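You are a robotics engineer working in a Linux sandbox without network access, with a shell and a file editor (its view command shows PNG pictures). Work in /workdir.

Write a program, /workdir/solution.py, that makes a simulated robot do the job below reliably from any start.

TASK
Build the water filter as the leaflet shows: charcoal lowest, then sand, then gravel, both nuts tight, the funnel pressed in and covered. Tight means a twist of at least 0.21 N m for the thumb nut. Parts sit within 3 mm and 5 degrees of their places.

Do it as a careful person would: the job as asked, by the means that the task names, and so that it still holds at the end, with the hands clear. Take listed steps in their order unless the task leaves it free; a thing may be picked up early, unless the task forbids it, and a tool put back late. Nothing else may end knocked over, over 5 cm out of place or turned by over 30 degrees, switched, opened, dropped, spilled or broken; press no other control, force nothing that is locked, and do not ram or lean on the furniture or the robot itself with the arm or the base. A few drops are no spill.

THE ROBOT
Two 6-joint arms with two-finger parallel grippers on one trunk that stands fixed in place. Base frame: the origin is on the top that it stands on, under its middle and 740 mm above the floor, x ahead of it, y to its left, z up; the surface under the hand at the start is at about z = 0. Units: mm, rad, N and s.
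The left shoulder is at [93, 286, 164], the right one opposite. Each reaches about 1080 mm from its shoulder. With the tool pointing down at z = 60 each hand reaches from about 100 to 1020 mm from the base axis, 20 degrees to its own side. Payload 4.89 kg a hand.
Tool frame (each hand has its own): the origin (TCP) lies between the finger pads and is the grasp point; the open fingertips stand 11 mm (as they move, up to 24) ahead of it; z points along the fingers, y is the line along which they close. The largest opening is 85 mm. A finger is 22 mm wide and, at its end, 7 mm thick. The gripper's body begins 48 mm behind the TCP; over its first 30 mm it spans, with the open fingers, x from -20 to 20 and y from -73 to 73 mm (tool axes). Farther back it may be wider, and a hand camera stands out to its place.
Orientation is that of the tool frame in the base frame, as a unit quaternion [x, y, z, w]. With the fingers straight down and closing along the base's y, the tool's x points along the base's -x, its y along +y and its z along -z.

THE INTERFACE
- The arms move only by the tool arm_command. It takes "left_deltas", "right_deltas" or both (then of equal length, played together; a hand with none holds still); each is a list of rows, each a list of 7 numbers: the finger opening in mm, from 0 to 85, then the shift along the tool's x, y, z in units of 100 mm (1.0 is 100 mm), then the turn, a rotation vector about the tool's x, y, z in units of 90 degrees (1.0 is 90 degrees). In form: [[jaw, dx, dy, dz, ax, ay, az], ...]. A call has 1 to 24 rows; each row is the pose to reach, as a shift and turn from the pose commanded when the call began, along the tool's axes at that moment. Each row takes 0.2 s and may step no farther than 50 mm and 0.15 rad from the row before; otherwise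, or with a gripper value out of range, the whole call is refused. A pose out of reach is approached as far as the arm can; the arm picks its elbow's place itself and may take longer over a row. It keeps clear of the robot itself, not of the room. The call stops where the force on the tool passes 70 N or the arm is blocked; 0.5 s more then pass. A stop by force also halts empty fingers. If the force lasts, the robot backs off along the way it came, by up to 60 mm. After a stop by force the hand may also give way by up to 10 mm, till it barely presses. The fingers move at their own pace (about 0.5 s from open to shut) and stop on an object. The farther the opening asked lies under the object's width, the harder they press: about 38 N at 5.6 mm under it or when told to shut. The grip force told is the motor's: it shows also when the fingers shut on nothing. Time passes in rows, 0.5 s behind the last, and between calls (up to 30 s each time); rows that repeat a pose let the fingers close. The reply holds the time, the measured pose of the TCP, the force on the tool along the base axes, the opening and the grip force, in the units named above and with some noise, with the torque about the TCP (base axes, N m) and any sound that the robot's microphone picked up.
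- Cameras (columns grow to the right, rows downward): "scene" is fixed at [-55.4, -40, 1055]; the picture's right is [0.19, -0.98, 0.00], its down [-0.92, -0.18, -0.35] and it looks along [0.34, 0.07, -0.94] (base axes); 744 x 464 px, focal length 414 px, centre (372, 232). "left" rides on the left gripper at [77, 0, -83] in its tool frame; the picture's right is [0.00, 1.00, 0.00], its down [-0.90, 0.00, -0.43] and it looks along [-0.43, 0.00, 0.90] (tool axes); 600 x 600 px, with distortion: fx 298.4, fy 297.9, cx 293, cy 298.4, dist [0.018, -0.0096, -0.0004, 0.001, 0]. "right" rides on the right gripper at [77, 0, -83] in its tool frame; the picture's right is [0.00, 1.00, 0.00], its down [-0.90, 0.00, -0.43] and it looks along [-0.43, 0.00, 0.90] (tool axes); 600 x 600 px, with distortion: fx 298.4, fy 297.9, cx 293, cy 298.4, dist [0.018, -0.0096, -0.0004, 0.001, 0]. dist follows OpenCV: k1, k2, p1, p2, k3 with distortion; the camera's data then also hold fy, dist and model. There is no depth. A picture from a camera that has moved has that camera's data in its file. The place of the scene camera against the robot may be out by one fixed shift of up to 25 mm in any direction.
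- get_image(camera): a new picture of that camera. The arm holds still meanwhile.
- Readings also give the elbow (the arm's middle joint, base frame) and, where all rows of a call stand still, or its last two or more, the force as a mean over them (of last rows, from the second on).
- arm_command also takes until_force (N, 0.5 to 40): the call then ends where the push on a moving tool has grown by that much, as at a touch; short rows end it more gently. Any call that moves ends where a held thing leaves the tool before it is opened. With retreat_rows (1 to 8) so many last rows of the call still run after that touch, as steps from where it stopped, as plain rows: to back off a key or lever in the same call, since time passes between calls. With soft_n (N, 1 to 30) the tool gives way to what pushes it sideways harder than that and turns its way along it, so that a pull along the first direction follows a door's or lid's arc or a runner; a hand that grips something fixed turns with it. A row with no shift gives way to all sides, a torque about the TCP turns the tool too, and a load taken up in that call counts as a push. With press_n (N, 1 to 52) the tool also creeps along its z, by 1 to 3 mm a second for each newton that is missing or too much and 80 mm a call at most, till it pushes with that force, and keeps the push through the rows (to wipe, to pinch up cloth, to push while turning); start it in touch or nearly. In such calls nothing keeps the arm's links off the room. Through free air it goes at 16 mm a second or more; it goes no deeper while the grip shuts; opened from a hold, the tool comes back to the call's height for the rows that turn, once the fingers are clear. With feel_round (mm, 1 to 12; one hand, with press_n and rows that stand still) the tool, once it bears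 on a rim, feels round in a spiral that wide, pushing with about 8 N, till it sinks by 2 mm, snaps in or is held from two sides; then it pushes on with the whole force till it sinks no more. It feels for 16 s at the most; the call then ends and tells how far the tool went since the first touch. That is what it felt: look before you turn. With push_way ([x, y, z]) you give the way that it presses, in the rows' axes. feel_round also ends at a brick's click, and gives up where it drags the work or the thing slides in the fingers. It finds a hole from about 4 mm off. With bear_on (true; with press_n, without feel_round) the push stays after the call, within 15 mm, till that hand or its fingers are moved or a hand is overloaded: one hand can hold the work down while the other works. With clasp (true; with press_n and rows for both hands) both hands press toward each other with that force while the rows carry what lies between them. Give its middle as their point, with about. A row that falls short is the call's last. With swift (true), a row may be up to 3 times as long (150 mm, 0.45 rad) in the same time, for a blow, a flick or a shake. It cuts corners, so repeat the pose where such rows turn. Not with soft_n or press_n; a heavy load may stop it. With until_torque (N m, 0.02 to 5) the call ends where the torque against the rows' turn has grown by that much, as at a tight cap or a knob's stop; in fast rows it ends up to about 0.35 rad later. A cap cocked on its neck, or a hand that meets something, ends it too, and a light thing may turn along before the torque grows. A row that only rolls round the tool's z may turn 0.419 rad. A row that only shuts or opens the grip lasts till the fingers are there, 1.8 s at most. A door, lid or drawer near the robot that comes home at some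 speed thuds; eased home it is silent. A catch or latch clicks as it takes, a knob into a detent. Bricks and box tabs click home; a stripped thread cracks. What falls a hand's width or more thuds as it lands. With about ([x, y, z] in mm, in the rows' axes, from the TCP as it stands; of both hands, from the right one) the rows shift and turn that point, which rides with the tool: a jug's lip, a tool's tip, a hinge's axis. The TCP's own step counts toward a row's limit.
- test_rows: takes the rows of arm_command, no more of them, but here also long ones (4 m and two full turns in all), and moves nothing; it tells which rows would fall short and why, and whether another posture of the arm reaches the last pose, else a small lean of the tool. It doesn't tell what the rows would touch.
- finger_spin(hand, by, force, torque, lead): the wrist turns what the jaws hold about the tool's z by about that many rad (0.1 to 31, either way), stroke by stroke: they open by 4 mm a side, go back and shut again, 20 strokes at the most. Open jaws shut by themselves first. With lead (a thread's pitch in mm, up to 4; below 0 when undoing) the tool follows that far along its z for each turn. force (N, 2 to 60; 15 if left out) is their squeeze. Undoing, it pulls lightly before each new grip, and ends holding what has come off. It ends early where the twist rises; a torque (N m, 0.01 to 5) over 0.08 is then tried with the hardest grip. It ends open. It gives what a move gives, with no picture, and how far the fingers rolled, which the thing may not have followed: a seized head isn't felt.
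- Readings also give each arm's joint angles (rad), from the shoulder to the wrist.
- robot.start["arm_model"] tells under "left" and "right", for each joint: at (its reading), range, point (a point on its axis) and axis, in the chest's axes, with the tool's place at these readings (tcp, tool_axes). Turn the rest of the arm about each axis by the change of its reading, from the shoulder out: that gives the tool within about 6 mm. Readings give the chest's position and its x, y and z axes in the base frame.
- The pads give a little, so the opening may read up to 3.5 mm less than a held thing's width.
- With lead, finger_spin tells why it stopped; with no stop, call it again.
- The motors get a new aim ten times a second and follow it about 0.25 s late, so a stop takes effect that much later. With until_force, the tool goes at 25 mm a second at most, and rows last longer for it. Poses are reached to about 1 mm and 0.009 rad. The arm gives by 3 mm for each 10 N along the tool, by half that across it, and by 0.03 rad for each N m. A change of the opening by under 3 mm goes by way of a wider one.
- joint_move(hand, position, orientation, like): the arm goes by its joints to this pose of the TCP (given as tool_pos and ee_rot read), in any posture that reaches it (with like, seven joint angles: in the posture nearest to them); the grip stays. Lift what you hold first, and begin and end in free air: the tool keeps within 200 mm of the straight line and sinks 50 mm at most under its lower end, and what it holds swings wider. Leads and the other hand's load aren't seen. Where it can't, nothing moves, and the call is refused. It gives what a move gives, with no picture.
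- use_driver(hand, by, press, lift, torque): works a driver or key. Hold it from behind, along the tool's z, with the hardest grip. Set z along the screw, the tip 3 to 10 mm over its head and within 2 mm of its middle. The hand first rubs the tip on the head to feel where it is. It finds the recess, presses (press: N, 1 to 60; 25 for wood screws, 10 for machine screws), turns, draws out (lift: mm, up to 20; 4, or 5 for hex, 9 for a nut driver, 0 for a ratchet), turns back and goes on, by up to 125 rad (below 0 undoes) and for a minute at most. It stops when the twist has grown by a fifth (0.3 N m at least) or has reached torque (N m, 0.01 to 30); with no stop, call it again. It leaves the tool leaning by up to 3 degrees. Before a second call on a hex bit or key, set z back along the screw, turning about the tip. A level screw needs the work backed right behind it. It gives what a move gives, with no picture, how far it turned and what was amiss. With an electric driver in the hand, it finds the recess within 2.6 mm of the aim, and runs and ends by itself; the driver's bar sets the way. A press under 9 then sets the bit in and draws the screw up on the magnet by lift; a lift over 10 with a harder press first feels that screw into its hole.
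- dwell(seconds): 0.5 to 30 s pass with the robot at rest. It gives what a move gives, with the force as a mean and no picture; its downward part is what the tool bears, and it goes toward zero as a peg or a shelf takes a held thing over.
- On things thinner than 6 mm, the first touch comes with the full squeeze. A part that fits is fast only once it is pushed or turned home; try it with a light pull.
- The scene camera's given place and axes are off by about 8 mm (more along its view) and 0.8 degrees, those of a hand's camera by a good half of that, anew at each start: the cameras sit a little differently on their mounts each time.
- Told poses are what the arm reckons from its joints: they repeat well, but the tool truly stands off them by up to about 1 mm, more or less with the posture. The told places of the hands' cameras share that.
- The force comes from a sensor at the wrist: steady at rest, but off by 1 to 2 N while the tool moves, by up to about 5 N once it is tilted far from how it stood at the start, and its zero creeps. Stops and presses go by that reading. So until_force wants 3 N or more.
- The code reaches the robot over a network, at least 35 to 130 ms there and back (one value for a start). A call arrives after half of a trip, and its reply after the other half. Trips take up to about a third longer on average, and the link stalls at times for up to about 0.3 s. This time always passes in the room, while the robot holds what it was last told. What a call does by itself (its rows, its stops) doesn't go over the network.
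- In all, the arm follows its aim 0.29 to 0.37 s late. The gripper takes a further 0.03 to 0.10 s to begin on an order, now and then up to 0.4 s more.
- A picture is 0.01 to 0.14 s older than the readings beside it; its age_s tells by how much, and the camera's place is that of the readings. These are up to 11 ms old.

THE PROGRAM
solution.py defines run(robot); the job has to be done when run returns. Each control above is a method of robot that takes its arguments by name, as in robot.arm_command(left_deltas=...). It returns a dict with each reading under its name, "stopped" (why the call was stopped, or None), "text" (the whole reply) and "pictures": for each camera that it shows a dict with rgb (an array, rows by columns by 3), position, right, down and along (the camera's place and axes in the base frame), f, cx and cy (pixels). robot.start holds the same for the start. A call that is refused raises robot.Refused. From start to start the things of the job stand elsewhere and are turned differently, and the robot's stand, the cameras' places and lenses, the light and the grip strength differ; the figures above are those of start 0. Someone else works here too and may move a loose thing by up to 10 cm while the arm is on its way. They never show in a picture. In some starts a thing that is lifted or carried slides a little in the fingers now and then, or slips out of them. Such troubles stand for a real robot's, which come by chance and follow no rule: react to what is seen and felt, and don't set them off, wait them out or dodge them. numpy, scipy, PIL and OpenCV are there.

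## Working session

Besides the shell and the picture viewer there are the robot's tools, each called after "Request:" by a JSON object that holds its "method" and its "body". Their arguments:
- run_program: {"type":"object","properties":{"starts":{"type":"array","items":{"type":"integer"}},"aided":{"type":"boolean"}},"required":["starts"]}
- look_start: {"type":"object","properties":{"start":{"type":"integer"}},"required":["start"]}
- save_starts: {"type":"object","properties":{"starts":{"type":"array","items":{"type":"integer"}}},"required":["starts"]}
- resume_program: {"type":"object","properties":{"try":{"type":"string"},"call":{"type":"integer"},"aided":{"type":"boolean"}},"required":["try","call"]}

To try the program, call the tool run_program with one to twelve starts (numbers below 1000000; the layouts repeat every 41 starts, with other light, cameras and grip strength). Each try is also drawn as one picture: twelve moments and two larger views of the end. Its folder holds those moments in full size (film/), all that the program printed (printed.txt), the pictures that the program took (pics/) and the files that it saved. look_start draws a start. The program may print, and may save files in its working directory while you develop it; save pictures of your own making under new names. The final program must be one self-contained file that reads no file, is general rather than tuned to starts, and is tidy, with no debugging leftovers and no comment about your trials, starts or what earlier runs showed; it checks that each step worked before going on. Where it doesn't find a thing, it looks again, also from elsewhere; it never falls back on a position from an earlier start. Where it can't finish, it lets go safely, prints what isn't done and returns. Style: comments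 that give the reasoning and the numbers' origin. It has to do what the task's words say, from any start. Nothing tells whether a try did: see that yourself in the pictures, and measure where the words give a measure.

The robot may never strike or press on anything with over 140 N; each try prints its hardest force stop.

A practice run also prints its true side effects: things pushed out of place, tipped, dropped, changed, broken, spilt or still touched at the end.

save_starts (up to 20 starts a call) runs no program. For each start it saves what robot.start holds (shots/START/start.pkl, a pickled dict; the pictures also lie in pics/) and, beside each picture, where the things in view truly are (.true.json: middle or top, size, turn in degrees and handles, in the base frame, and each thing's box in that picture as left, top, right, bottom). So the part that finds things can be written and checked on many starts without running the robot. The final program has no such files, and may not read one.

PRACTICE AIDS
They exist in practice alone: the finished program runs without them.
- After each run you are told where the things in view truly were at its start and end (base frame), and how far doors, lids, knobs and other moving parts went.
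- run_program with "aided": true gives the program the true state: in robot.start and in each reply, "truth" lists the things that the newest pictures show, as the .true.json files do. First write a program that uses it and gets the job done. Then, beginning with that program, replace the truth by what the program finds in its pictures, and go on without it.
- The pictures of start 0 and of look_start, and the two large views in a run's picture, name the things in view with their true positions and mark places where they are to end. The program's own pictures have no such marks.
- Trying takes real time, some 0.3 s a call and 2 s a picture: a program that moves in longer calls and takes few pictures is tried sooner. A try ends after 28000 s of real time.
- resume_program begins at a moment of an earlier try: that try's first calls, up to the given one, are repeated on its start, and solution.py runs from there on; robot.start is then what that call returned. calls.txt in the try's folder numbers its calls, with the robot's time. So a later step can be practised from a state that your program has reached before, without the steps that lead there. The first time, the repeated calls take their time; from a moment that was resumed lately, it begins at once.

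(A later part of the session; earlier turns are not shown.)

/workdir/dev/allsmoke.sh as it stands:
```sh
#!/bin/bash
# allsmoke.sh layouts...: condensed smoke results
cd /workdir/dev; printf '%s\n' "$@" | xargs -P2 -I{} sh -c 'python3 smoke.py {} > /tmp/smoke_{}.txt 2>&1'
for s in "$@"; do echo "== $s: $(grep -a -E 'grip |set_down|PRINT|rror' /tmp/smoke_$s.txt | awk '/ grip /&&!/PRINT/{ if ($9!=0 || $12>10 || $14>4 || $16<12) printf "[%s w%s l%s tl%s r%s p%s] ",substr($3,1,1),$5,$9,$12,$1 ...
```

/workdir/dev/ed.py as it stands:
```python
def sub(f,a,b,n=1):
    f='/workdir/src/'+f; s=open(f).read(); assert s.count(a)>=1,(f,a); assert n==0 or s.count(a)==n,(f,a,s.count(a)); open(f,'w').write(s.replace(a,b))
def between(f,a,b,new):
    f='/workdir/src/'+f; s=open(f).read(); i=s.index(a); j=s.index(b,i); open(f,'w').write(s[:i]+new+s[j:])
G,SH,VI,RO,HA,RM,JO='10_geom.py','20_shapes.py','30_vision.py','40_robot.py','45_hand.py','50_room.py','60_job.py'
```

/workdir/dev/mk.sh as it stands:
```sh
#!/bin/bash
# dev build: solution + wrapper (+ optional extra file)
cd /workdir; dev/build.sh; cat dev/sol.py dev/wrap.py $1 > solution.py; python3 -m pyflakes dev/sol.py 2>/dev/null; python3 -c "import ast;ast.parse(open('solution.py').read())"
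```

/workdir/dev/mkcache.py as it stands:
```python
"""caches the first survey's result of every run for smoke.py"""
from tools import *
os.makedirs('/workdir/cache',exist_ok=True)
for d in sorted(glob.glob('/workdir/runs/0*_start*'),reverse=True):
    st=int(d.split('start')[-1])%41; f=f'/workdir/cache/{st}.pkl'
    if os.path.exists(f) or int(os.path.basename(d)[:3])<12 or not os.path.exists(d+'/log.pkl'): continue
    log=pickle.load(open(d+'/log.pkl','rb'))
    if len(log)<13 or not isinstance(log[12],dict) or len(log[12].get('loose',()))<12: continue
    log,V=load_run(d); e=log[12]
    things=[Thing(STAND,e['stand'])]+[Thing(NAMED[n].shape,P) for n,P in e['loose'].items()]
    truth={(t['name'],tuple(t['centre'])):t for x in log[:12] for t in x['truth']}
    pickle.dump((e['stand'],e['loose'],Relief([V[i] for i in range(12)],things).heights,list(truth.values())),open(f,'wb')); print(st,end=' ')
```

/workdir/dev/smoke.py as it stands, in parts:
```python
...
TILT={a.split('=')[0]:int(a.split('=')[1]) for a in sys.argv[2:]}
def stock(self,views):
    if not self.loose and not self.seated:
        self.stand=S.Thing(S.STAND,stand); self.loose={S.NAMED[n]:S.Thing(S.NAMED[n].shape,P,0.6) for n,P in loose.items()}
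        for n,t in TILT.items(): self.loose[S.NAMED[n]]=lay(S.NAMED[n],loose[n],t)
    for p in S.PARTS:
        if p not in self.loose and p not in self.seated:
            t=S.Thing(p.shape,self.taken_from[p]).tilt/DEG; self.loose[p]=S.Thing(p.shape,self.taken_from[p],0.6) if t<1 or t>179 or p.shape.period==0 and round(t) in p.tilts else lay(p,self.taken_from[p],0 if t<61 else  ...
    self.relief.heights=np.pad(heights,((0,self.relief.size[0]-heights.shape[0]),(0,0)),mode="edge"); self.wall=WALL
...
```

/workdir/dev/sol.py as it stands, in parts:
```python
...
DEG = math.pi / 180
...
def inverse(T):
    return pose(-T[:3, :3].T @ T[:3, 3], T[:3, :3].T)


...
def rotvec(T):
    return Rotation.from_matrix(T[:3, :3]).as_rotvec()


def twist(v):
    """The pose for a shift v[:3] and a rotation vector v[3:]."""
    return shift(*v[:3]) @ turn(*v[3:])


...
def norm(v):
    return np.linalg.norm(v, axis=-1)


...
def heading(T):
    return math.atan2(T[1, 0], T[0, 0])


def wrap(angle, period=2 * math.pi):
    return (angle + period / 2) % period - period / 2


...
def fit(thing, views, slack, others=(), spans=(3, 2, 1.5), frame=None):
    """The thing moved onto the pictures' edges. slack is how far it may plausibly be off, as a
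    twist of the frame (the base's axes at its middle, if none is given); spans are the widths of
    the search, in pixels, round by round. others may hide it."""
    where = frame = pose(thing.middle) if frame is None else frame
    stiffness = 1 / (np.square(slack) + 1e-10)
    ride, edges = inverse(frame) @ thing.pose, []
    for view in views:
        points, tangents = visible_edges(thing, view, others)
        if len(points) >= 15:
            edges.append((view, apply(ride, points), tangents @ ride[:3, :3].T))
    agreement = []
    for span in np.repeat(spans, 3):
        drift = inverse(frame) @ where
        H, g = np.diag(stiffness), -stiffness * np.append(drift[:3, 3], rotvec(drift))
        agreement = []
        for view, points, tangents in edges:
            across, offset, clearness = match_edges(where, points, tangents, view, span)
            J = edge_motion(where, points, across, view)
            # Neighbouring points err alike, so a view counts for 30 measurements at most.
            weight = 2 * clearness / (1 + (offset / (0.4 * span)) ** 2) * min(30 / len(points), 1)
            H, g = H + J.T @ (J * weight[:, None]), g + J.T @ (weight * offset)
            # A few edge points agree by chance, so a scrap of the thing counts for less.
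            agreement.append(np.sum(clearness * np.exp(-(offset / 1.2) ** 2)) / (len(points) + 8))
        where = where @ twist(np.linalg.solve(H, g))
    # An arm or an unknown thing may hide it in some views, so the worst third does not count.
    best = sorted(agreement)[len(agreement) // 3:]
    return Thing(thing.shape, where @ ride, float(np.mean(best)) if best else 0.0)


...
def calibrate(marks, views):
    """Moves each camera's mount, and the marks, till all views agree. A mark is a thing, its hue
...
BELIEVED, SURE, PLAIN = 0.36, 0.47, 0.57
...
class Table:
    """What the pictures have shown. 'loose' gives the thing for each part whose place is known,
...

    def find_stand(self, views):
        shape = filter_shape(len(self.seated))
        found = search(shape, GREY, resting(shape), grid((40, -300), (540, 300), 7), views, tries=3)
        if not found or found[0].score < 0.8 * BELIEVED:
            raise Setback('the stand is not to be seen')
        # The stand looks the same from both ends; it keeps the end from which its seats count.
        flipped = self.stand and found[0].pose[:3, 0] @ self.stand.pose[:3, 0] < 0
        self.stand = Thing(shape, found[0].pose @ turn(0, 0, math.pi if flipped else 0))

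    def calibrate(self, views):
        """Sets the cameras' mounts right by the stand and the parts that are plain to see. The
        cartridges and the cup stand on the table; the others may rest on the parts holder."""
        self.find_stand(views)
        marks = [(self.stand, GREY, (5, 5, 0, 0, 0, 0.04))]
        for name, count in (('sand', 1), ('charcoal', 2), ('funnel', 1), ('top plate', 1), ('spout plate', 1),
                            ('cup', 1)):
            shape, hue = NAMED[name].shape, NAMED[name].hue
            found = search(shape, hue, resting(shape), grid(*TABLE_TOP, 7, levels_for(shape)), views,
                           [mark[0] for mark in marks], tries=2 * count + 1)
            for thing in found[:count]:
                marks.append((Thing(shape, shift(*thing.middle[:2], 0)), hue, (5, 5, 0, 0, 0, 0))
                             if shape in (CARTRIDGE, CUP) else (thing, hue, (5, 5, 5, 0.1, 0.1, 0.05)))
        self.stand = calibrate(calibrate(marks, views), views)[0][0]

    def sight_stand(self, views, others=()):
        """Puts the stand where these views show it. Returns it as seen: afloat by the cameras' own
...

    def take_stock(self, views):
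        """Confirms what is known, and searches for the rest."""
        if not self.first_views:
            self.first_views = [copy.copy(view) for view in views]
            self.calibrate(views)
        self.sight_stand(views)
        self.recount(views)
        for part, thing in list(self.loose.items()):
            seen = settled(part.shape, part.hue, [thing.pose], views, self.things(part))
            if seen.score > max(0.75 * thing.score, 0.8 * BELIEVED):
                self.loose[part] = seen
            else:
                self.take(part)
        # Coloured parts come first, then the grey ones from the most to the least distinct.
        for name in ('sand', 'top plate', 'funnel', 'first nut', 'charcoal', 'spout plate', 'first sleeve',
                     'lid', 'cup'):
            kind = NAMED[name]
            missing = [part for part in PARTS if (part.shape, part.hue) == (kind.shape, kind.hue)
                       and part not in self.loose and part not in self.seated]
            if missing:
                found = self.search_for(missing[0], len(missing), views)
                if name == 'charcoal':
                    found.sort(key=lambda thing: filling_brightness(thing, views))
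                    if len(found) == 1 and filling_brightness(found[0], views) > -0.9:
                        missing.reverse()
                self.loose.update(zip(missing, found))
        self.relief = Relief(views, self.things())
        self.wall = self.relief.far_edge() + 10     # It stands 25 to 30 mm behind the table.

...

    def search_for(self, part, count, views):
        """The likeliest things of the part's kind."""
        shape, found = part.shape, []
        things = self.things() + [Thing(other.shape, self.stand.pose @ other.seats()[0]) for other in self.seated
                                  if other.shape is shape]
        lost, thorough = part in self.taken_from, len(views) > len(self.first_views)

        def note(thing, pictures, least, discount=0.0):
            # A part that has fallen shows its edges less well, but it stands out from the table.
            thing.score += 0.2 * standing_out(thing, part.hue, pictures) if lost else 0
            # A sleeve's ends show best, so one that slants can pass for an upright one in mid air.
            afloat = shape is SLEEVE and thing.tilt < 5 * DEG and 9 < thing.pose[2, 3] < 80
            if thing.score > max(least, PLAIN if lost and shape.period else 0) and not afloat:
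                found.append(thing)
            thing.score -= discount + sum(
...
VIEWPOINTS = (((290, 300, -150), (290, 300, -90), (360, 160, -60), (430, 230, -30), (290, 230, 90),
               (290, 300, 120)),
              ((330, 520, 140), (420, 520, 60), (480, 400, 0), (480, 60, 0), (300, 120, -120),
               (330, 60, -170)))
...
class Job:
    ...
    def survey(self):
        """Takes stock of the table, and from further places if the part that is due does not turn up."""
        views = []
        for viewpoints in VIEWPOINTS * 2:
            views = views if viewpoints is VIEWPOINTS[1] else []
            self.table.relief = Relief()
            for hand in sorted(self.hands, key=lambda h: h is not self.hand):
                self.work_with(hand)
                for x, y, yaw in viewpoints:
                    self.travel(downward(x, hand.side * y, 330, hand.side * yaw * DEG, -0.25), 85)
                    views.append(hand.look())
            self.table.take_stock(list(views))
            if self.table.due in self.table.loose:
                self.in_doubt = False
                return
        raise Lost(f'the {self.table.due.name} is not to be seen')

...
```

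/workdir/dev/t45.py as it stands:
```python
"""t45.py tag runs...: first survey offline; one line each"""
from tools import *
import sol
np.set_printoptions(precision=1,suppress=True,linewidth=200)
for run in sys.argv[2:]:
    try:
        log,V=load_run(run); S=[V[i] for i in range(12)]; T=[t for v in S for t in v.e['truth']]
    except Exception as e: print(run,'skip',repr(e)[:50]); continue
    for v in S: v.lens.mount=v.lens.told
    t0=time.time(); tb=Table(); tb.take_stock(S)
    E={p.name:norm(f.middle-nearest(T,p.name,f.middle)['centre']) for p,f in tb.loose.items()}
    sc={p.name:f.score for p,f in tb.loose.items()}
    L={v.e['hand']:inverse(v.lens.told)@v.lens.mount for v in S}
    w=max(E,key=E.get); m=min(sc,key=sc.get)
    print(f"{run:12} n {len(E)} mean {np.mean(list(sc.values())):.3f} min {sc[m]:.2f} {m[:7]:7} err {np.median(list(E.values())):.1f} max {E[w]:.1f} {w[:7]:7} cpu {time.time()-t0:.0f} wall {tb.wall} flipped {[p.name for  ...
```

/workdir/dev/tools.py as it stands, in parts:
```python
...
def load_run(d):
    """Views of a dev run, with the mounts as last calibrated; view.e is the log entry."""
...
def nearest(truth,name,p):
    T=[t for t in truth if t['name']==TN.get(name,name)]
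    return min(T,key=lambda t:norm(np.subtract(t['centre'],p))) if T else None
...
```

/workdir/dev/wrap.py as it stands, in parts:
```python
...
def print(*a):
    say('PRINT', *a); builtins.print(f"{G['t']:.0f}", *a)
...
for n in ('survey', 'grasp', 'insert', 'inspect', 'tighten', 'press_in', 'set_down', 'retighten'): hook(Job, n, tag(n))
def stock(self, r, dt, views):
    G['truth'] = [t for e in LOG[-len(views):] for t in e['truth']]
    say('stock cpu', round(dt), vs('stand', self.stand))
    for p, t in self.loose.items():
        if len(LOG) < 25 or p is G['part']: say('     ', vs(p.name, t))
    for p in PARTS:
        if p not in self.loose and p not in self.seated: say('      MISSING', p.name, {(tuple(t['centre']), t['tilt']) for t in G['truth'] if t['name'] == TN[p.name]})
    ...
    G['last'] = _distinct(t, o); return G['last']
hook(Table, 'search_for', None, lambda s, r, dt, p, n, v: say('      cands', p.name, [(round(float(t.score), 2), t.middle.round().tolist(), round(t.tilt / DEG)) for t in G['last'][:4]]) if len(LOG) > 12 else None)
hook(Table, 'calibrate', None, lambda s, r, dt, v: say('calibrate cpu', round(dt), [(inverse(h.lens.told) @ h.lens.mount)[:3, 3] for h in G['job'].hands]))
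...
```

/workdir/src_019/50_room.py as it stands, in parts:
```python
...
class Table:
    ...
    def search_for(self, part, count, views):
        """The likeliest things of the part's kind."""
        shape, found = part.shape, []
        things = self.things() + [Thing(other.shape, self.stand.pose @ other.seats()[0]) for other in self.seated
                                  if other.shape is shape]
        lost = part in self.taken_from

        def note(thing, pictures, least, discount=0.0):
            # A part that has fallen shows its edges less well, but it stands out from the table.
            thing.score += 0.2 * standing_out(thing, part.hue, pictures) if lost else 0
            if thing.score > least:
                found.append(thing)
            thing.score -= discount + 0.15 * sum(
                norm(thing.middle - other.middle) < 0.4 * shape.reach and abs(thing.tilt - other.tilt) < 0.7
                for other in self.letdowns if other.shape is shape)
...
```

```bash
cd /workdir/dev; pkill -f t45.py; cat > e73.py <<'E'
from ed import *
sub(RM,"""    def find_stand(self, views):
""","""    def find_stand(self, views, least=0.8 * BELIEVED):
""")
sub(RM,"""        if not found or found[0].score < 0.8 * BELIEVED:
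""","""        if not found or found[0].score < least:
""")
sub(RM,"""        self.find_stand(views)
        marks =""","""        for view in views:
            view.lens.mount = view.lens.told
        # As yet the pictures disagree by several mm, so the best fit has to do, however poor.
        self.find_stand(views, least=0)
        marks =""")
sub(RM,"""        if not self.first_views:
            self.first_views = [copy.copy(view) for view in views]
            self.calibrate(views)
        self.sight_stand(views)
""","""        first_views = self.first_views or [copy.copy(view) for view in views]
        if not self.first_views:
            self.calibrate(views)
        self.sight_stand(views)
        self.first_views = first_views
""")
E
PYTHONPATH=/workdir/dev python3 e73.py; ./mk.sh; cat > t65.py <<'E'
"""t65.py scale runs: calibration with random extra mount errors"""
from tools import *
import sol
np.set_printoptions(precision=1,suppress=True,linewidth=200)
sc=float(sys.argv[1])
for run in sys.argv[2:]:
    log,V=load_run(run); S=[V[i] for i in range(12)]; T=[t for v in S for t in v.e['truth']]
    rng=np.random.default_rng(abs(hash(run))%1000); true={}
    for L in {v.lens for v in S}:
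        true[L]=L.mount
        if sc: L.told=L.mount@twist(rng.normal(size=6)*sc*np.array((3,3,4,0.006,0.006,0.006)))
    orig=sol.search; first=[]
    def spy(*a,**k):
        r=orig(*a,**k); first.append(r); return r
    sol.search=spy
    tb=Table(); t0=time.time()
    try:
        tb.calibrate(S); seen=tb.sight_stand(S); res=f'{seen.score:.2f} err {seen.middle-nearest(T,"stand",seen.middle)["centre"]}'
    except Setback as e: res=str(e)
    sol.search=orig
    c=nearest(T,'stand',np.zeros(3))
    print(run,[(round(t.score,2),round(norm(t.middle-c['centre'])),round(wrap(heading(t.pose)-c['yaw']*DEG,math.pi)/DEG)) for t in first[0]],'marks',[len(f) for f in first[1:]],res,
      *[f"| off {norm((inverse(L.told)@true[L])[:3,3]):.0f}mm {norm(rotvec(inverse(L.told)@true[L]))/DEG:.1f}d left {norm((inverse(L.mount)@true[L])[:3,3]):.1f}mm {norm(rotvec(inverse(L.mount)@true[L]))/DEG:.2f}d" for L in true],f'{time.time()-t0:.0f}s',flush=True)
E
export OMP_NUM_THREADS=1; (python3 t65.py 0 029_start55; python3 t65.py 1.5 029_start58 029_start59 029_start60 029_start61 029_start62 029_start63 028_start55 028_start42 028_start44 028_start45) > /tmp/c1.txt 2>&1 & python3 t65.py 1.5 029_start64 029_start65 029_start66 029_start67 029_start68 028_start47 028_start49 028_start50 028_start51 028_start53 > /tmp/c2.txt 2>&1; wait; cat /tmp/c1.txt /tmp/c2.txt
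```

```text
029_start55 [(0.28, 10, 3), (0.15, 10, -54)] marks [2, 5, 2, 1, 2, 2] 0.66 err [-1.2  1.5  0.6] | off 0mm 0.0d left 13.2mm 0.47d | off 0mm 0.0d left 10.2mm 0.33d 41s
029_start58 [(0.6, 1, 0), (0.59, 1, 0), (0.59, 1, 1)] marks [3, 4, 1, 1, 3, 2] 0.70 err [-1.3  0.1  0.7] | off 4mm 0.6d left 0.2mm 0.03d | off 9mm 0.9d left 0.0mm 0.02d 48s
029_start59 [(0.29, 4, 0)] marks [1, 5, 1, 2, 3, 3] 0.76 err [-0.5 -0.3  0.6] | off 13mm 1.2d left 0.3mm 0.04d | off 12mm 1.2d left 0.5mm 0.05d 47s
029_start60 [(0.32, 4, -1)] marks [3, 5, 1, 1, 3, 3] 0.76 err [-1.   1.1  0.7] | off 6mm 0.8d left 0.3mm 0.04d | off 6mm 0.9d left 0.6mm 0.06d 52s
029_start61 [(0.52, 1, 0), (0.24, 1, 61), (0.2, 295, 0)] marks [3, 5, 1, 1, 2, 3] 0.73 err [-0.6 -0.   0.5] | off 4mm 0.5d left 0.1mm 0.01d | off 6mm 0.9d left 0.3mm 0.04d 45s
029_start62 [(0.34, 10, 1), (0.18, 231, 7), (0.17, 208, 6)] marks [2, 5, 1, 1, 2, 3] 0.75 err [-0.6 -0.2  0.6] | off 4mm 0.8d left 0.1mm 0.01d | off 7mm 0.7d left 0.0mm 0.00d 50s
029_start63 [(0.38, 5, 0), (0.17, 238, 17), (0.15, 260, -4)] marks [2, 5, 1, 2, 2, 3] 0.73 err [-0.8  0.9  0.7] | off 16mm 0.8d left 0.3mm 0.03d | off 6mm 0.6d left 0.6mm 0.08d 45s
028_start55 [(0.37, 4, 0), (0.17, 5, -46)] marks [2, 5, 1, 1, 3, 3] 0.66 err [-1.1  1.3  0.6] | off 3mm 1.1d left 0.4mm 0.05d | off 5mm 0.8d left 0.3mm 0.02d 50s
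028_start42 [(0.43, 6, 0)] marks [2, 5, 1, 2, 2, 3] 0.76 err [-0.9 -1.4  0.6] | off 6mm 0.2d left 0.1mm 0.01d | off 6mm 0.8d left 0.0mm 0.01d 52s
028_start44 [(0.27, 7, 4), (0.15, 265, 5)] marks [2, 4, 2, 1, 2, 3] 0.72 err [ 0.2 -1.1  0.8] | off 8mm 1.3d left 0.2mm 0.03d | off 11mm 0.9d left 0.8mm 0.10d 41s
028_start45 [(0.36, 6, 0), (0.21, 285, -1), (0.16, 4, -51)] marks [3, 4, 1, 1, 2, 3] 0.75 err [-0.9 -0.8  0.7] | off 10mm 1.1d left 0.2mm 0.02d | off 13mm 1.0d left 0.3mm 0.03d 30s
029_start64 [(0.36, 6, 1), (0.35, 6, 1), (0.19, 287, -1)] marks [2, 4, 1, 2, 2, 3] 0.74 err [ 0.5 -0.6  0.7] | off 6mm 0.8d left 0.4mm 0.04d | off 9mm 0.7d left 0.4mm 0.05d 48s
029_start65 [(0.38, 4, -1)] marks [2, 5, 1, 2, 2, 3] 0.71 err [ 1.1 -0.2  1.1] | off 11mm 0.6d left 0.1mm 0.01d | off 2mm 0.8d left 0.0mm 0.00d 48s
029_start66 [(0.43, 3, 1)] marks [3, 5, 1, 1, 2, 3] 0.76 err [-0.5 -0.4  0.8] | off 7mm 0.8d left 0.4mm 0.04d | off 2mm 0.4d left 0.2mm 0.04d 55s
029_start67 [(0.38, 3, 0)] marks [3, 5, 1, 3, 2, 3] 0.72 err [0.6 0.3 1.1] | off 5mm 1.1d left 0.1mm 0.02d | off 8mm 0.7d left 0.3mm 0.04d 39s
029_start68 [(0.34, 3, -1), (0.17, 3, 57), (0.16, 247, 7)] marks [1, 5, 1, 1, 3, 3] 0.71 err [0.2 1.6 0.8] | off 15mm 0.8d left 0.1mm 0.01d | off 9mm 0.8d left 0.0mm 0.01d 53s
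028_start47 [(0.38, 1, 0), (0.18, 3, -42), (0.17, 5, 52)] marks [3, 5, 1, 2, 2, 3] 0.70 err [ 0.8 -0.9  0.7] | off 7mm 1.2d left 0.1mm 0.02d | off 5mm 0.7d left 0.2mm 0.02d 47s
028_start49 [(0.27, 6, -4), (0.19, 5, 63)] marks [2, 5, 1, 1, 3, 2] 0.76 err [0.4 0.1 0.8] | off 11mm 1.6d left 0.5mm 0.06d | off 7mm 1.5d left 0.2mm 0.03d 46s
028_start50 [(0.41, 3, 0), (0.23, 273, -2)] marks [2, 5, 1, 2, 2, 3] 0.78 err [0.6 0.7 0.6] | off 5mm 0.3d left 0.1mm 0.02d | off 9mm 1.0d left 0.4mm 0.04d 49s
028_start51 [(0.33, 5, 1), (0.19, 3, 38)] marks [2, 5, 2, 2, 3, 3] 0.67 err [-0.2  0.2  0.7] | off 8mm 1.0d left 0.1mm 0.01d | off 7mm 1.2d left 0.2mm 0.02d 48s
028_start53 [(0.39, 6, 1)] marks [2, 4, 1, 2, 3, 3] 0.76 err [-0.3 -0.7  0.8] | off 3mm 0.5d left 0.1mm 0.00d | off 6mm 0.5d left 0.1mm 0.02d 44s
```

```bash
cd /workdir/dev; cat > e74.py <<'E'
from ed import *
sub(RM,"""    def take_stock(self, views):
        \"\"\"Confirms what is known, and searches for the rest.\"\"\"
""","""    def take_stock(self, views, thorough):
        \"\"\"Confirms what is known, and searches for the rest. Views from all viewpoints make it thorough.\"\"\"
""")
sub(RM,"len(missing), views)","len(missing), views, thorough)")
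sub(RM,"def search_for(self, part, count, views):","def search_for(self, part, count, views, thorough):")
sub(RM,"""        lost, thorough = part in self.taken_from, len(views) > len(self.first_views)
""","""        lost = part in self.taken_from
""")
sub(JO,"""            views = views if viewpoints is VIEWPOINTS[1] else []
""","""            thorough = viewpoints is VIEWPOINTS[1]
            views = views if thorough else []
""")
sub(JO,"""            self.table.take_stock(list(views))
            if self.table.due in self.table.loose:
""","""            try:
                self.table.take_stock(list(views), thorough)
            except Setback as setback:
                print(setback)
                continue
            if self.table.due in self.table.loose:
""")
E
PYTHONPATH=/workdir/dev python3 e74.py; sed -i 's/^def stock(self, r, dt, views):/def stock(self, r, dt, views, *a):/; s/lambda s, r, dt, p, n, v: say/lambda s, r, dt, p, n, v, *a: say/' wrap.py; sed -i 's/^def stock(self,views):/def stock(self,views,*a):/' smoke.py; grep -n "take_stock\|search_for" t9.py t45.py mkcache.py exp6.py; sed -i 's/take_stock(S)/take_stock(S,len(S)>12)/' t9.py t45.py mkcache.py; ./mk.sh; OMP_NUM_THREADS=1 ./allsmoke.sh 14 4; cat exp6.py
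```

```text
t9.py:18:t0=time.time(); tb=Table(); tb.take_stock(S); FIRST=dict(tb.loose); report(tb,T); print('   n',len(tb.loose),'cpu',round(time.time()-t0))
t9.py:23:_sf=Table.search_for
t9.py:26:Table.search_for=sf
t9.py:33:    t0=time.time(); tb.take_stock(S); print('  resurvey',i,miss,'cpu',round(time.time()-t0),'n',len(tb.loose)+len(tb.seated)); report(tb,T,miss)
t45.py:10:    t0=time.time(); tb=Table(); tb.take_stock(S)
== 14: [l w20 l15 tl15 r0.5 p26] [l w20 l15 tl15 r4.5 p26]   The filter is built.; 
== 4:   The filter is built.; 


# ===== practice only: lets parts fall, to exercise the recovery =====
DROP = {'left': None, 'done': set(), 'rng': None}
P_DROP, MAX_DROPS = 0.33, 4
def arm_drop(job, *a):
    if DROP['rng'] is None: DROP['rng'] = np.random.default_rng(int(np.sum(job.robot.start['pictures']['scene']['rgb'], dtype=np.int64)) + 1)
    p = G['part']; DROP['left'] = None
    if p not in DROP['done']:
        DROP['done'].add(p)
        if DROP['rng'].random() < P_DROP and DROP.get('n', 0) < MAX_DROPS: DROP['left'] = int(DROP['rng'].integers(4, 34))
hook(Job, 'lift', arm_drop)
hook(Job, 'lower', lambda *a: DROP.update(left=None))
_send = Hand.send
def send(self, poses, **o):
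    k = DROP['left']
    if k is None or not self.load: return _send(self, poses, **o)
    if k >= len(poses):
        DROP['left'] -= len(poses); return _send(self, poses, **o)
    DROP['left'] = None; DROP['n'] = DROP.get('n', 0) + 1
    poses = poses[:k + 3]; rows = self.rows(poses)
    for r in rows[f'{self.name}_deltas'][k:]: r[0] = min(self.held_width + 6, 85)
    self.reply = self.robot.arm_command(**rows); self.resync(); say('INJECT', G['part'].name, self.aim[:3, 3])
    self.open(self.held_width + 8); raise Setback('it was let fall')
Hand.send = send
```

Request:
{"method": "run_program", "body": {"starts": [55,70,71,72,73,75,76,77,79,82,84,85], "aided": true}}

```text
start 55: the program ran to its end; ended at 1131 s after 439 calls; force stops 0; side effects: none; picture: runs/030_start55/film.png
truly, at the start (base frame, mm): filter stand middle [388.0, -71.0, 111.0], turned -86.0 degrees; steel cup middle [265.0, -332.0, 26.0], turned -56.0 degrees; spacer sleeve middle [362.0, 232.0, 59.0], turned -102.0 degrees; spacer sleeve middle [352.0, 183.0, 59.0], turned -102.0 degrees; spout plate middle [253.0, 30.0, 12.0], turned -120.0 degrees; top plate middle [212.0, 269.0, 21.0], turned -122.0 degrees; charcoal cartridge middle [364.0, -341.0, 22.0], turned 168.0 degrees; sand cartridge middle [271.0, -89.0, 22.0], turned -3.0 degrees; gravel cartridge middle [151.0, -227.0, 22.0], turned 2.0 degrees; funnel lid middle [425.0, -224.0, 14.0], turned 160.0 degrees; thumb nut middle [341.0, -199.0, 8.0], turned 9.0 degrees; thumb nut middle [466.0, -378.0, 8.0], turned 175.0 degrees; funnel middle [460.0, 219.0, 26.0], turned 129.0 degrees; leaflet middle [599.0, -105.0, 133.0], turned -89.0 degrees; red fuse middle [397.0, -490.0, 23.0], turned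 -90.0 degrees; blue fuse middle [397.0, -526.0, 23.0], turned -90.0 degrees
truly, at the end (base frame, mm): filter stand middle [387.0, -71.0, 111.0], turned -87.0 degrees; steel cup middle [386.0, -71.0, 38.0], turned -35.0 degrees; spacer sleeve middle [383.0, -14.0, 142.0], turned -39.0 degrees; spacer sleeve middle [390.0, -127.0, 142.0], turned -155.0 degrees; spout plate middle [387.0, -70.0, 83.0], turned -86.0 degrees; top plate middle [387.0, -70.0, 206.0], turned 94.0 degrees; charcoal cartridge middle [387.0, -70.0, 109.0], turned -124.0 degrees; sand cartridge middle [386.0, -70.0, 145.0], turned 0.0 degrees; gravel cartridge middle [386.0, -70.0, 181.0], turned 36.0 degrees; funnel lid middle [387.0, -70.0, 264.0], turned 179.0 degrees; thumb nut middle [384.0, -15.0, 212.0], turned 3.0 degrees; thumb nut middle [391.0, -127.0, 212.0], turned 170.0 degrees; funnel middle [387.0, -70.0, 232.0], turned 118.0 degrees
1131 The filter is built.

start 70: the program ran to its end; ended at 1188 s after 479 calls; force stops 0; side effects: none; picture: runs/030_start70/film.png
truly, at the start (base frame, mm): filter stand middle [167.0, 37.0, 111.0], turned 73.0 degrees; steel cup middle [268.0, -139.0, 26.0], turned -23.0 degrees; spacer sleeve middle [445.0, 315.0, 59.0], turned -90.0 degrees; spacer sleeve middle [445.0, 265.0, 59.0], turned -90.0 degrees; spout plate middle [200.0, 234.0, 12.0], turned 106.0 degrees; top plate middle [347.0, 74.0, 18.0], turned 14.0 degrees; charcoal cartridge middle [461.0, -225.0, 22.0], turned 78.0 degrees; sand cartridge middle [292.0, -226.0, 22.0], turned -162.0 degrees; gravel cartridge middle [125.0, -211.0, 22.0], turned 39.0 degrees; funnel lid middle [415.0, -134.0, 14.0], turned 59.0 degrees; thumb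 nut middle [374.0, -223.0, 8.0], turned 130.0 degrees; thumb nut middle [401.0, 53.0, 8.0], turned 14.0 degrees; funnel middle [527.0, 279.0, 26.0], turned -60.0 degrees; leaflet middle [611.0, 3.0, 133.0], turned -91.0 degrees; red fuse middle [397.0, -390.0, 23.0], turned -90.0 degrees; blue fuse middle [397.0, -426.0, 23.0], turned -90.0 degrees
truly, at the end (base frame, mm): filter stand middle [165.0, 36.0, 111.0], turned 75.0 degrees; steel cup middle [165.0, 35.0, 38.0], turned -23.0 degrees; spout plate middle [166.0, 36.0, 83.0], turned 75.0 degrees; top plate middle [166.0, 36.0, 206.0], turned 75.0 degrees; charcoal cartridge middle [166.0, 36.0, 109.0], turned 88.0 degrees; sand cartridge middle [166.0, 36.0, 145.0], turned -132.0 degrees; gravel cartridge middle [166.0, 36.0, 181.0], turned 54.0 degrees; funnel lid middle [166.0, 36.0, 264.0], turned 44.0 degrees; thumb nut middle [180.0, 91.0, 212.0], turned 98.0 degrees; thumb nut middle [151.0, -18.0, 212.0], turned 7.0 degrees; funnel middle [166.0, 36.0, 232.0], turned -89.0 degrees
1188 The filter is built.

start 71: the program ran to its end; ended at 1080 s after 431 calls; force stops 0; side effects: none; picture: runs/030_start71/film.png
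truly, at the start (base frame, mm): filter stand middle [267.0, 12.0, 111.0], turned 101.0 degrees; steel cup middle [194.0, -295.0, 26.0], turned -146.0 degrees; spacer sleeve middle [445.0, 315.0, 59.0], turned -90.0 degrees; spacer sleeve middle [445.0, 265.0, 59.0], turned -90.0 degrees; spout plate middle [579.0, 264.0, 12.0], turned 81.0 degrees; top plate middle [254.0, 320.0, 19.0], turned -18.0 degrees; charcoal cartridge middle [399.0, 31.0, 22.0], turned -148.0 degrees; sand cartridge middle [418.0, -169.0, 22.0], turned 38.0 degrees; gravel cartridge middle [331.0, -277.0, 22.0], turned 127.0 degrees; funnel lid middle [421.0, -294.0, 14.0], turned 23.0 degrees; thumb nut middle [316.0, -149.0, 8.0], turned 150.0 degrees; thumb nut middle [147.0, -173.0, 8.0], turned -157.0 degrees; funnel middle [107.0, 103.0, 26.0], turned -72.0 degrees; leaflet middle [601.0, -78.0, 133.0], turned -89.0 degrees; parts holder middle [360.0, 245.0, 14.0], turned -90.0 degrees; red fuse middle [397.0, -390.0, 23.0], turned -90.0 degrees
truly, at the end (base frame, mm): filter stand middle [266.0, 12.0, 111.0], turned 98.0 degrees; steel cup middle [266.0, 11.0, 38.0], turned -108.0 degrees; spacer sleeve middle [273.0, -44.0, 142.0], turned -163.0 degrees; spacer sleeve middle [257.0, 67.0, 142.0], turned -175.0 degrees; spout plate middle [265.0, 11.0, 83.0], turned -82.0 degrees; charcoal cartridge middle [265.0, 11.0, 109.0], turned -154.0 degrees; sand cartridge middle [265.0, 11.0, 145.0], turned 31.0 degrees; gravel cartridge middle [265.0, 12.0, 181.0], turned 135.0 degrees; funnel lid middle [265.0, 12.0, 264.0], turned 77.0 degrees; thumb nut middle [257.0, 67.0, 212.0], turned 143.0 degrees; thumb nut middle [274.0, -44.0, 212.0], turned -176.0 degrees
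1080 The filter is built.

start 72: the program ran to its end; ended at 1105 s after 421 calls; force stops 0; side effects: none; picture: runs/030_start72/film.png
truly, at the start (base frame, mm): filter stand middle [275.0, 9.0, 111.0], turned -175.0 degrees; steel cup middle [353.0, -327.0, 26.0], turned -108.0 degrees; spacer sleeve middle [445.0, 265.0, 59.0], turned -90.0 degrees; spacer sleeve middle [445.0, 215.0, 59.0], turned -90.0 degrees; spout plate middle [190.0, 312.0, 12.0], turned -155.0 degrees; top plate middle [301.0, 171.0, 25.0], turned -9.0 degrees; charcoal cartridge middle [280.0, -202.0, 22.0], turned 55.0 degrees; sand cartridge middle [393.0, -201.0, 22.0], turned 103.0 degrees; gravel cartridge middle [459.0, -15.0, 22.0], turned 150.0 degrees; funnel lid middle [211.0, -311.0, 14.0], turned 22.0 degrees; thumb nut middle [425.0, -108.0, 8.0], turned 29.0 degrees; thumb nut middle [368.0, -87.0, 8.0], turned -24.0 degrees; funnel middle [471.0, 365.0, 26.0], turned 85.0 degrees; leaflet middle [617.0, -52.0, 133.0], turned -89.0 degrees; parts holder middle [360.0, 195.0, 14.0], turned -90.0 degrees; red fuse middle [397.0, -440.0, 23.0], turned -90.0 degrees
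truly, at the end (base frame, mm): filter stand middle [275.0, 8.0, 111.0], turned -175.0 degrees; steel cup middle [275.0, 6.0, 38.0], turned -44.0 degrees; spacer sleeve middle [330.0, 12.0, 142.0], turned -117.0 degrees; spacer sleeve middle [218.0, 3.0, 142.0], turned -11.0 degrees; spout plate middle [275.0, 7.0, 83.0], turned 5.0 degrees; top plate middle [274.0, 7.0, 206.0], turned -175.0 degrees; charcoal cartridge middle [275.0, 7.0, 109.0], turned 89.0 degrees; sand cartridge middle [275.0, 7.0, 145.0], turned 138.0 degrees; gravel cartridge middle [275.0, 7.0, 181.0], turned 170.0 degrees; funnel lid middle [275.0, 7.0, 264.0], turned 57.0 degrees; thumb nut middle [219.0, 3.0, 212.0], turned -127.0 degrees; thumb nut middle [330.0, 12.0, 212.0], turned 9.0 degrees; funnel middle [274.0, 7.0, 232.0], turned 30.0 degrees
1105 The filter is built.

start 73: the program ran to its end; ended at 934 s after 472 calls; force stops 0; side effects: none; picture: runs/030_start73/film.png
truly, at the start (base frame, mm): filter stand middle [146.0, 17.0, 111.0], turned 65.0 degrees; steel cup middle [451.0, -99.0, 26.0], turned 177.0 degrees; spacer sleeve middle [407.0, 320.0, 59.0], turned -89.0 degrees; spacer sleeve middle [408.0, 270.0, 59.0], turned -89.0 degrees; spout plate middle [116.0, 245.0, 12.0], turned 71.0 degrees; top plate middle [384.0, 124.0, 10.0], turned -180.0 degrees; charcoal cartridge middle [324.0, -42.0, 22.0], turned -84.0 degrees; sand cartridge middle [397.0, -180.0, 22.0], turned -8.0 degrees; gravel cartridge middle [591.0, -284.0, 22.0], turned 157.0 degrees; funnel lid middle [159.0, -268.0, 14.0], turned -160.0 degrees; thumb nut middle [407.0, -290.0, 8.0], turned 148.0 degrees; thumb nut middle [286.0, -206.0, 8.0], turned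 -161.0 degrees; funnel middle [407.0, 43.0, 26.0], turned 92.0 degrees; leaflet middle [608.0, 9.0, 133.0], turned -89.0 degrees; parts holder middle [323.0, 248.0, 14.0], turned -89.0 degrees; red fuse middle [397.0, -390.0, 23.0], turned -90.0 degrees
truly, at the end (base frame, mm): filter stand middle [146.0, 17.0, 111.0], turned 65.0 degrees; steel cup middle [145.0, 17.0, 38.0], turned -103.0 degrees; spacer sleeve middle [169.0, 67.0, 142.0], turned -64.0 degrees; spacer sleeve middle [290.0, -11.0, 54.0], turned -89.0 degrees; spout plate middle [146.0, 17.0, 83.0], turned 65.0 degrees; top plate middle [384.0, 124.0, 10.0], turned -180.0 degrees; charcoal cartridge middle [145.0, 17.0, 110.0], turned -18.0 degrees; sand cartridge middle [145.0, 17.0, 146.0], turned 12.0 degrees; gravel cartridge middle [146.0, 17.0, 182.0], turned -138.0 degrees; funnel lid middle [159.0, -268.0, 14.0], turned -160.0 degrees; thumb nut middle [407.0, -290.0, 8.0], turned 148.0 degrees; thumb nut middle [286.0, -206.0, 8.0], turned -161.0 degrees; funnel middle [407.0, 43.0, 26.0], turned 92.0 degrees
888 the second sleeve is not to be seen
934 Not done: second sleeve, top plate, first nut, second nut, funnel, lid

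start 75: the program ran to its end; ended at 1140 s after 435 calls; force stops 0; side effects: none; picture: runs/030_start75/film.png
truly, at the start (base frame, mm): filter stand middle [348.0, -38.0, 111.0], turned -94.0 degrees; steel cup middle [455.0, -8.0, 26.0], turned -115.0 degrees; spacer sleeve middle [454.0, 275.0, 59.0], turned -91.0 degrees; spacer sleeve middle [453.0, 226.0, 59.0], turned -91.0 degrees; spout plate middle [301.0, 163.0, 19.0], turned 89.0 degrees; top plate middle [375.0, 339.0, 13.0], turned -76.0 degrees; charcoal cartridge middle [389.0, -192.0, 22.0], turned 98.0 degrees; sand cartridge middle [242.0, 4.0, 22.0], turned -29.0 degrees; gravel cartridge middle [252.0, -207.0, 22.0], turned 72.0 degrees; funnel lid middle [556.0, -345.0, 14.0], turned -92.0 degrees; thumb nut middle [384.0, -343.0, 8.0], turned -163.0 degrees; thumb nut middle [167.0, -303.0, 8.0], turned 63.0 degrees; funnel middle [130.0, 177.0, 26.0], turned 167.0 degrees; leaflet middle [618.0, -61.0, 133.0], turned -89.0 degrees; parts holder middle [368.0, 207.0, 14.0], turned -91.0 degrees; red fuse middle [397.0, -440.0, 23.0], turned -90.0 degrees
truly, at the end (base frame, mm): filter stand middle [348.0, -37.0, 111.0], turned -93.0 degrees; steel cup middle [347.0, -37.0, 38.0], turned -104.0 degrees; spacer sleeve middle [350.0, 19.0, 142.0], turned -79.0 degrees; spacer sleeve middle [345.0, -93.0, 142.0], turned -54.0 degrees; spout plate middle [347.0, -38.0, 83.0], turned 87.0 degrees; top plate middle [348.0, -38.0, 206.0], turned -93.0 degrees; charcoal cartridge middle [347.0, -38.0, 109.0], turned 125.0 degrees; sand cartridge middle [346.0, -38.0, 145.0], turned -32.0 degrees; gravel cartridge middle [347.0, -38.0, 181.0], turned 99.0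 degrees; funnel lid middle [347.0, -37.0, 264.0], turned -65.0 degrees; thumb nut middle [351.0, 19.0, 212.0], turned 71.0 degrees; thumb nut middle [345.0, -93.0, 212.0], turned -77.0 degrees; funnel middle [348.0, -38.0, 232.0], turned 135.0 degrees
1140 The filter is built.

start 76: the simulator could not run this start; take another

start 77: the program ran to its end; ended at 1061 s after 428 calls; force stops 0; side effects: none; picture: runs/030_start77/film.png
truly, at the start (base frame, mm): filter stand middle [133.0, 134.0, 111.0], turned 17.0 degrees; steel cup middle [343.0, 103.0, 26.0], turned 13.0 degrees; spacer sleeve middle [445.0, 415.0, 59.0], turned -90.0 degrees; spacer sleeve middle [445.0, 365.0, 59.0], turned -90.0 degrees; spout plate middle [399.0, 555.0, 12.0], turned 137.0 degrees; top plate middle [325.0, 295.0, 23.0], turned -3.0 degrees; charcoal cartridge middle [410.0, -200.0, 22.0], turned -103.0 degrees; sand cartridge middle [503.0, -183.0, 22.0], turned -163.0 degrees; gravel cartridge middle [307.0, -132.0, 22.0], turned -164.0 degrees; funnel lid middle [240.0, 6.0, 14.0], turned 30.0 degrees; thumb nut middle [337.0, 185.0, 8.0], turned -42.0 degrees; thumb nut middle [340.0, -7.0, 8.0], turned -129.0 degrees; funnel middle [528.0, 412.0, 26.0], turned 143.0 degrees; leaflet middle [607.0, 95.0, 133.0], turned -90.0 degrees; parts holder middle [360.0, 345.0, 14.0], turned -90.0 degrees; red fuse middle [397.0, -290.0, 23.0], turned -90.0 degrees
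truly, at the end (base frame, mm): filter stand middle [133.0, 134.0, 111.0], turned 18.0 degrees; steel cup middle [133.0, 133.0, 38.0], turned 31.0 degrees; spacer sleeve middle [81.0, 117.0, 142.0], turned -126.0 degrees; spacer sleeve middle [187.0, 151.0, 142.0], turned -147.0 degrees; spout plate middle [134.0, 134.0, 83.0], turned 18.0 degrees; top plate middle [134.0, 134.0, 206.0], turned 18.0 degrees; charcoal cartridge middle [134.0, 134.0, 109.0], turned -85.0 degrees; sand cartridge middle [133.0, 134.0, 145.0], turned -145.0 degrees; gravel cartridge middle [134.0, 133.0, 181.0], turned -131.0 degrees; funnel lid middle [134.0, 134.0, 264.0], turned 48.0 degrees; thumb nut middle [187.0, 151.0, 212.0], turned 119.0 degrees; thumb nut middle [80.0, 117.0, 212.0], turned -177.0 degrees; funnel middle [134.0, 134.0, 232.0], turned 86.0 degrees
1061 The filter is built.

start 79: the program ran to its end; ended at 1247 s after 501 calls; force stops 0; side effects: none; picture: runs/030_start79/film.png
truly, at the start (base frame, mm): filter stand middle [385.0, -48.0, 111.0], turned 0.0 degrees; steel cup middle [151.0, -31.0, 26.0], turned 26.0 degrees; spacer sleeve middle [439.0, 209.0, 59.0], turned -88.0 degrees; spacer sleeve middle [441.0, 160.0, 59.0], turned -88.0 degrees; spout plate middle [509.0, 291.0, 12.0], turned 161.0 degrees; top plate middle [292.0, 90.0, 25.0], turned -11.0 degrees; charcoal cartridge middle [338.0, -260.0, 22.0], turned 63.0 degrees; sand cartridge middle [236.0, -260.0, 22.0], turned 138.0 degrees; gravel cartridge middle [235.0, -58.0, 22.0], turned 98.0 degrees; funnel lid middle [436.0, -165.0, 14.0], turned -7.0 degrees; thumb nut middle [286.0, -159.0, 8.0], turned 159.0 degrees; thumb nut middle [299.0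, -408.0, 8.0], turned -116.0 degrees; funnel middle [253.0, 197.0, 31.0], turned -110.0 degrees; leaflet middle [601.0, -110.0, 133.0], turned -92.0 degrees; parts holder middle [357.0, 136.0, 14.0], turned -88.0 degrees; red fuse middle [397.0, -490.0, 23.0], turned -90.0 degrees
truly, at the end (base frame, mm): filter stand middle [385.0, -48.0, 111.0], turned 0.0 degrees; steel cup middle [384.0, -48.0, 38.0], turned 11.0 degrees; spacer sleeve middle [329.0, -48.0, 142.0], turned -143.0 degrees; spout plate middle [385.0, -48.0, 83.0], turned 179.0 degrees; top plate middle [385.0, -47.0, 206.0], turned 0.0 degrees; charcoal cartridge middle [385.0, -48.0, 109.0], turned 106.0 degrees; sand cartridge middle [386.0, -48.0, 145.0], turned 152.0 degrees; gravel cartridge middle [385.0, -48.0, 181.0], turned 113.0 degrees; funnel lid middle [385.0, -47.0, 264.0], turned 8.0 degrees; thumb nut middle [441.0, -48.0, 212.0], turned 136.0 degrees; thumb nut middle [329.0, -48.0, 212.0], turned 87.0 degrees; funnel middle [385.0, -47.0, 232.0], turned 175.0 degrees
256 charcoal: the fingers did not get hold of it
1246 The filter is built.

start 82: the program ran to its end; ended at 1560 s after 692 calls; force stops 0; side effects: none; picture: runs/030_start82/film.png
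truly, at the start (base frame, mm): filter stand middle [360.0, -70.0, 111.0], turned 9.0 degrees; steel cup middle [106.0, -199.0, 26.0], turned 48.0 degrees; spacer sleeve middle [398.0, 300.0, 59.0], turned -91.0 degrees; spacer sleeve middle [397.0, 250.0, 59.0], turned -91.0 degrees; spout plate middle [369.0, 432.0, 12.0], turned -7.0 degrees; top plate middle [352.0, 50.0, 10.0], turned -174.0 degrees; gravel cartridge middle [220.0, -142.0, 22.0], turned -23.0 degrees; funnel lid middle [273.0, -237.0, 14.0], turned -163.0 degrees; thumb nut middle [207.0, -56.0, 8.0], turned -70.0 degrees; thumb nut middle [381.0, -254.0, 8.0], turned -178.0 degrees; funnel middle [272.0, 372.0, 22.0], turned 64.0 degrees; leaflet middle [564.0, -10.0, 133.0], turned -90.0 degrees; parts holder middle [312.0, 232.0, 14.0], turned -91.0 degrees; red fuse middle [347.0, -390.0, 23.0], turned -90.0 degrees; blue fuse middle [347.0, -426.0, 23.0], turned -90.0 degrees; yellow fuse middle [347.0, -462.0, 23.0], turned -90.0 degrees
truly, at the end (base frame, mm): filter stand middle [360.0, -70.0, 111.0], turned 10.0 degrees; steel cup middle [359.0, -69.0, 38.0], turned 88.0 degrees; spacer sleeve middle [304.0, -79.0, 142.0], turned -133.0 degrees; spacer sleeve middle [415.0, -60.0, 142.0], turned -82.0 degrees; spout plate middle [359.0, -69.0, 83.0], turned -170.0 degrees; top plate middle [359.0, -69.0, 206.0], turned -170.0 degrees; charcoal cartridge middle [360.0, -69.0, 109.0], turned 64.0 degrees; sand cartridge middle [360.0, -69.0, 145.0], turned -158.0 degrees; gravel cartridge middle [359.0, -69.0, 181.0], turned 1.0 degrees; funnel lid middle [359.0, -68.0, 264.0], turned -164.0 degrees; thumb nut middle [415.0, -60.0, 212.0], turned -79.0 degrees; thumb nut middle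 [305.0, -79.0, 212.0], turned -164.0 degrees; funnel middle [359.0, -69.0, 232.0], turned -91.0 degrees
762 second nut: it left the fingers
1396 lid: the fingers did not get hold of it
1560 The filter is built.

start 84: the program ran to its end; ended at 1227 s after 506 calls; force stops 0; side effects: none; picture: runs/030_start84/film.png
truly, at the start (base frame, mm): filter stand middle [325.0, 17.0, 111.0], turned 90.0 degrees; steel cup middle [180.0, -6.0, 26.0], turned -77.0 degrees; spacer sleeve middle [465.0, 313.0, 59.0], turned -90.0 degrees; spacer sleeve middle [465.0, 263.0, 59.0], turned -90.0 degrees; spout plate middle [355.0, 397.0, 12.0], turned -44.0 degrees; top plate middle [182.0, 262.0, 10.0], turned -70.0 degrees; charcoal cartridge middle [437.0, 68.0, 22.0], turned -54.0 degrees; sand cartridge middle [445.0, -68.0, 22.0], turned -162.0 degrees; gravel cartridge middle [329.0, -177.0, 22.0], turned -176.0 degrees; funnel lid middle [408.0, -257.0, 14.0], turned -176.0 degrees; thumb nut middle [416.0, -179.0, 8.0], turned -168.0 degrees; thumb nut middle [275.0, -270.0, 8.0], turned 50.0 degrees; funnel middle [376.0, 234.0, 31.0], turned -2.0 degrees; leaflet middle [614.0, -10.0, 133.0], turned -90.0 degrees; red fuse middle [397.0, -390.0, 23.0], turned -90.0 degrees; blue fuse middle [397.0, -426.0, 23.0], turned -90.0 degrees
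truly, at the end (base frame, mm): filter stand middle [325.0, 18.0, 111.0], turned 91.0 degrees; steel cup middle [324.0, 17.0, 38.0], turned -91.0 degrees; spout plate middle [325.0, 17.0, 83.0], turned -90.0 degrees; top plate middle [324.0, 17.0, 206.0], turned -90.0 degrees; charcoal cartridge middle [325.0, 17.0, 109.0], turned -69.0 degrees; sand cartridge middle [325.0, 17.0, 145.0], turned -125.0 degrees; gravel cartridge middle [324.0, 17.0, 181.0], turned -146.0 degrees; funnel lid middle [325.0, 17.0, 264.0], turned -161.0 degrees; thumb nut middle [325.0, -38.0, 212.0], turned 173.0 degrees; thumb nut middle [324.0, 74.0, 212.0], turned 33.0 degrees; funnel middle [324.0, 17.0, 232.0], turned -1.0 degrees
323 sand: the fingers did not get hold of it
1227 The filter is built.

start 85: the program ran to its end; ended at 1411 s after 579 calls; force stops 0; side effects: none; picture: runs/030_start85/film.png
truly, at the start (base frame, mm): filter stand middle [332.0, 78.0, 111.0], turned 85.0 degrees; steel cup middle [155.0, 47.0, 26.0], turned 6.0 degrees; spacer sleeve middle [395.0, 365.0, 59.0], turned -90.0 degrees; spacer sleeve middle [395.0, 315.0, 59.0], turned -90.0 degrees; spout plate middle [142.0, 290.0, 12.0], turned 158.0 degrees; top plate middle [258.0, 415.0, 12.0], turned 1.0 degrees; charcoal cartridge middle [325.0, -90.0, 22.0], turned 115.0 degrees; sand cartridge middle [140.0, 134.0, 22.0], turned -69.0 degrees; gravel cartridge middle [135.0, -204.0, 22.0], turned 7.0 degrees; funnel lid middle [385.0, -214.0, 14.0], turned -61.0 degrees; thumb nut middle [228.0, 2.0, 8.0], turned 120.0 degrees; thumb nut middle [309.0, -234.0, 8.0], turned -121.0 degrees; funnel middle [466.0, 344.0, 26.0], turned 72.0 degrees; leaflet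 middle [556.0, 51.0, 133.0], turned -87.0 degrees; red fuse middle [347.0, -340.0, 23.0], turned -90.0 degrees; blue fuse middle [347.0, -376.0, 23.0], turned -90.0 degrees
truly, at the end (base frame, mm): filter stand middle [332.0, 78.0, 111.0], turned 85.0 degrees; steel cup middle [331.0, 77.0, 38.0], turned -14.0 degrees; spacer sleeve middle [327.0, 23.0, 142.0], turned -43.0 degrees; spacer sleeve middle [337.0, 134.0, 142.0], turned 107.0 degrees; spout plate middle [332.0, 77.0, 83.0], turned 85.0 degrees; top plate middle [332.0, 78.0, 206.0], turned 85.0 degrees; charcoal cartridge middle [332.0, 78.0, 109.0], turned 125.0 degrees; sand cartridge middle [332.0, 78.0, 145.0], turned -89.0 degrees; gravel cartridge middle [333.0, 78.0, 181.0], turned 32.0 degrees; funnel lid middle [332.0, 78.0, 264.0], turned -50.0 degrees; thumb nut middle [337.0, 134.0, 212.0], turned 130.0 degrees; thumb nut middle [327.0, 22.0, 212.0], turned -20.0 degrees; funnel middle [332.0, 78.0, 232.0], turned 52.0 degrees
1410 The filter is built.
```

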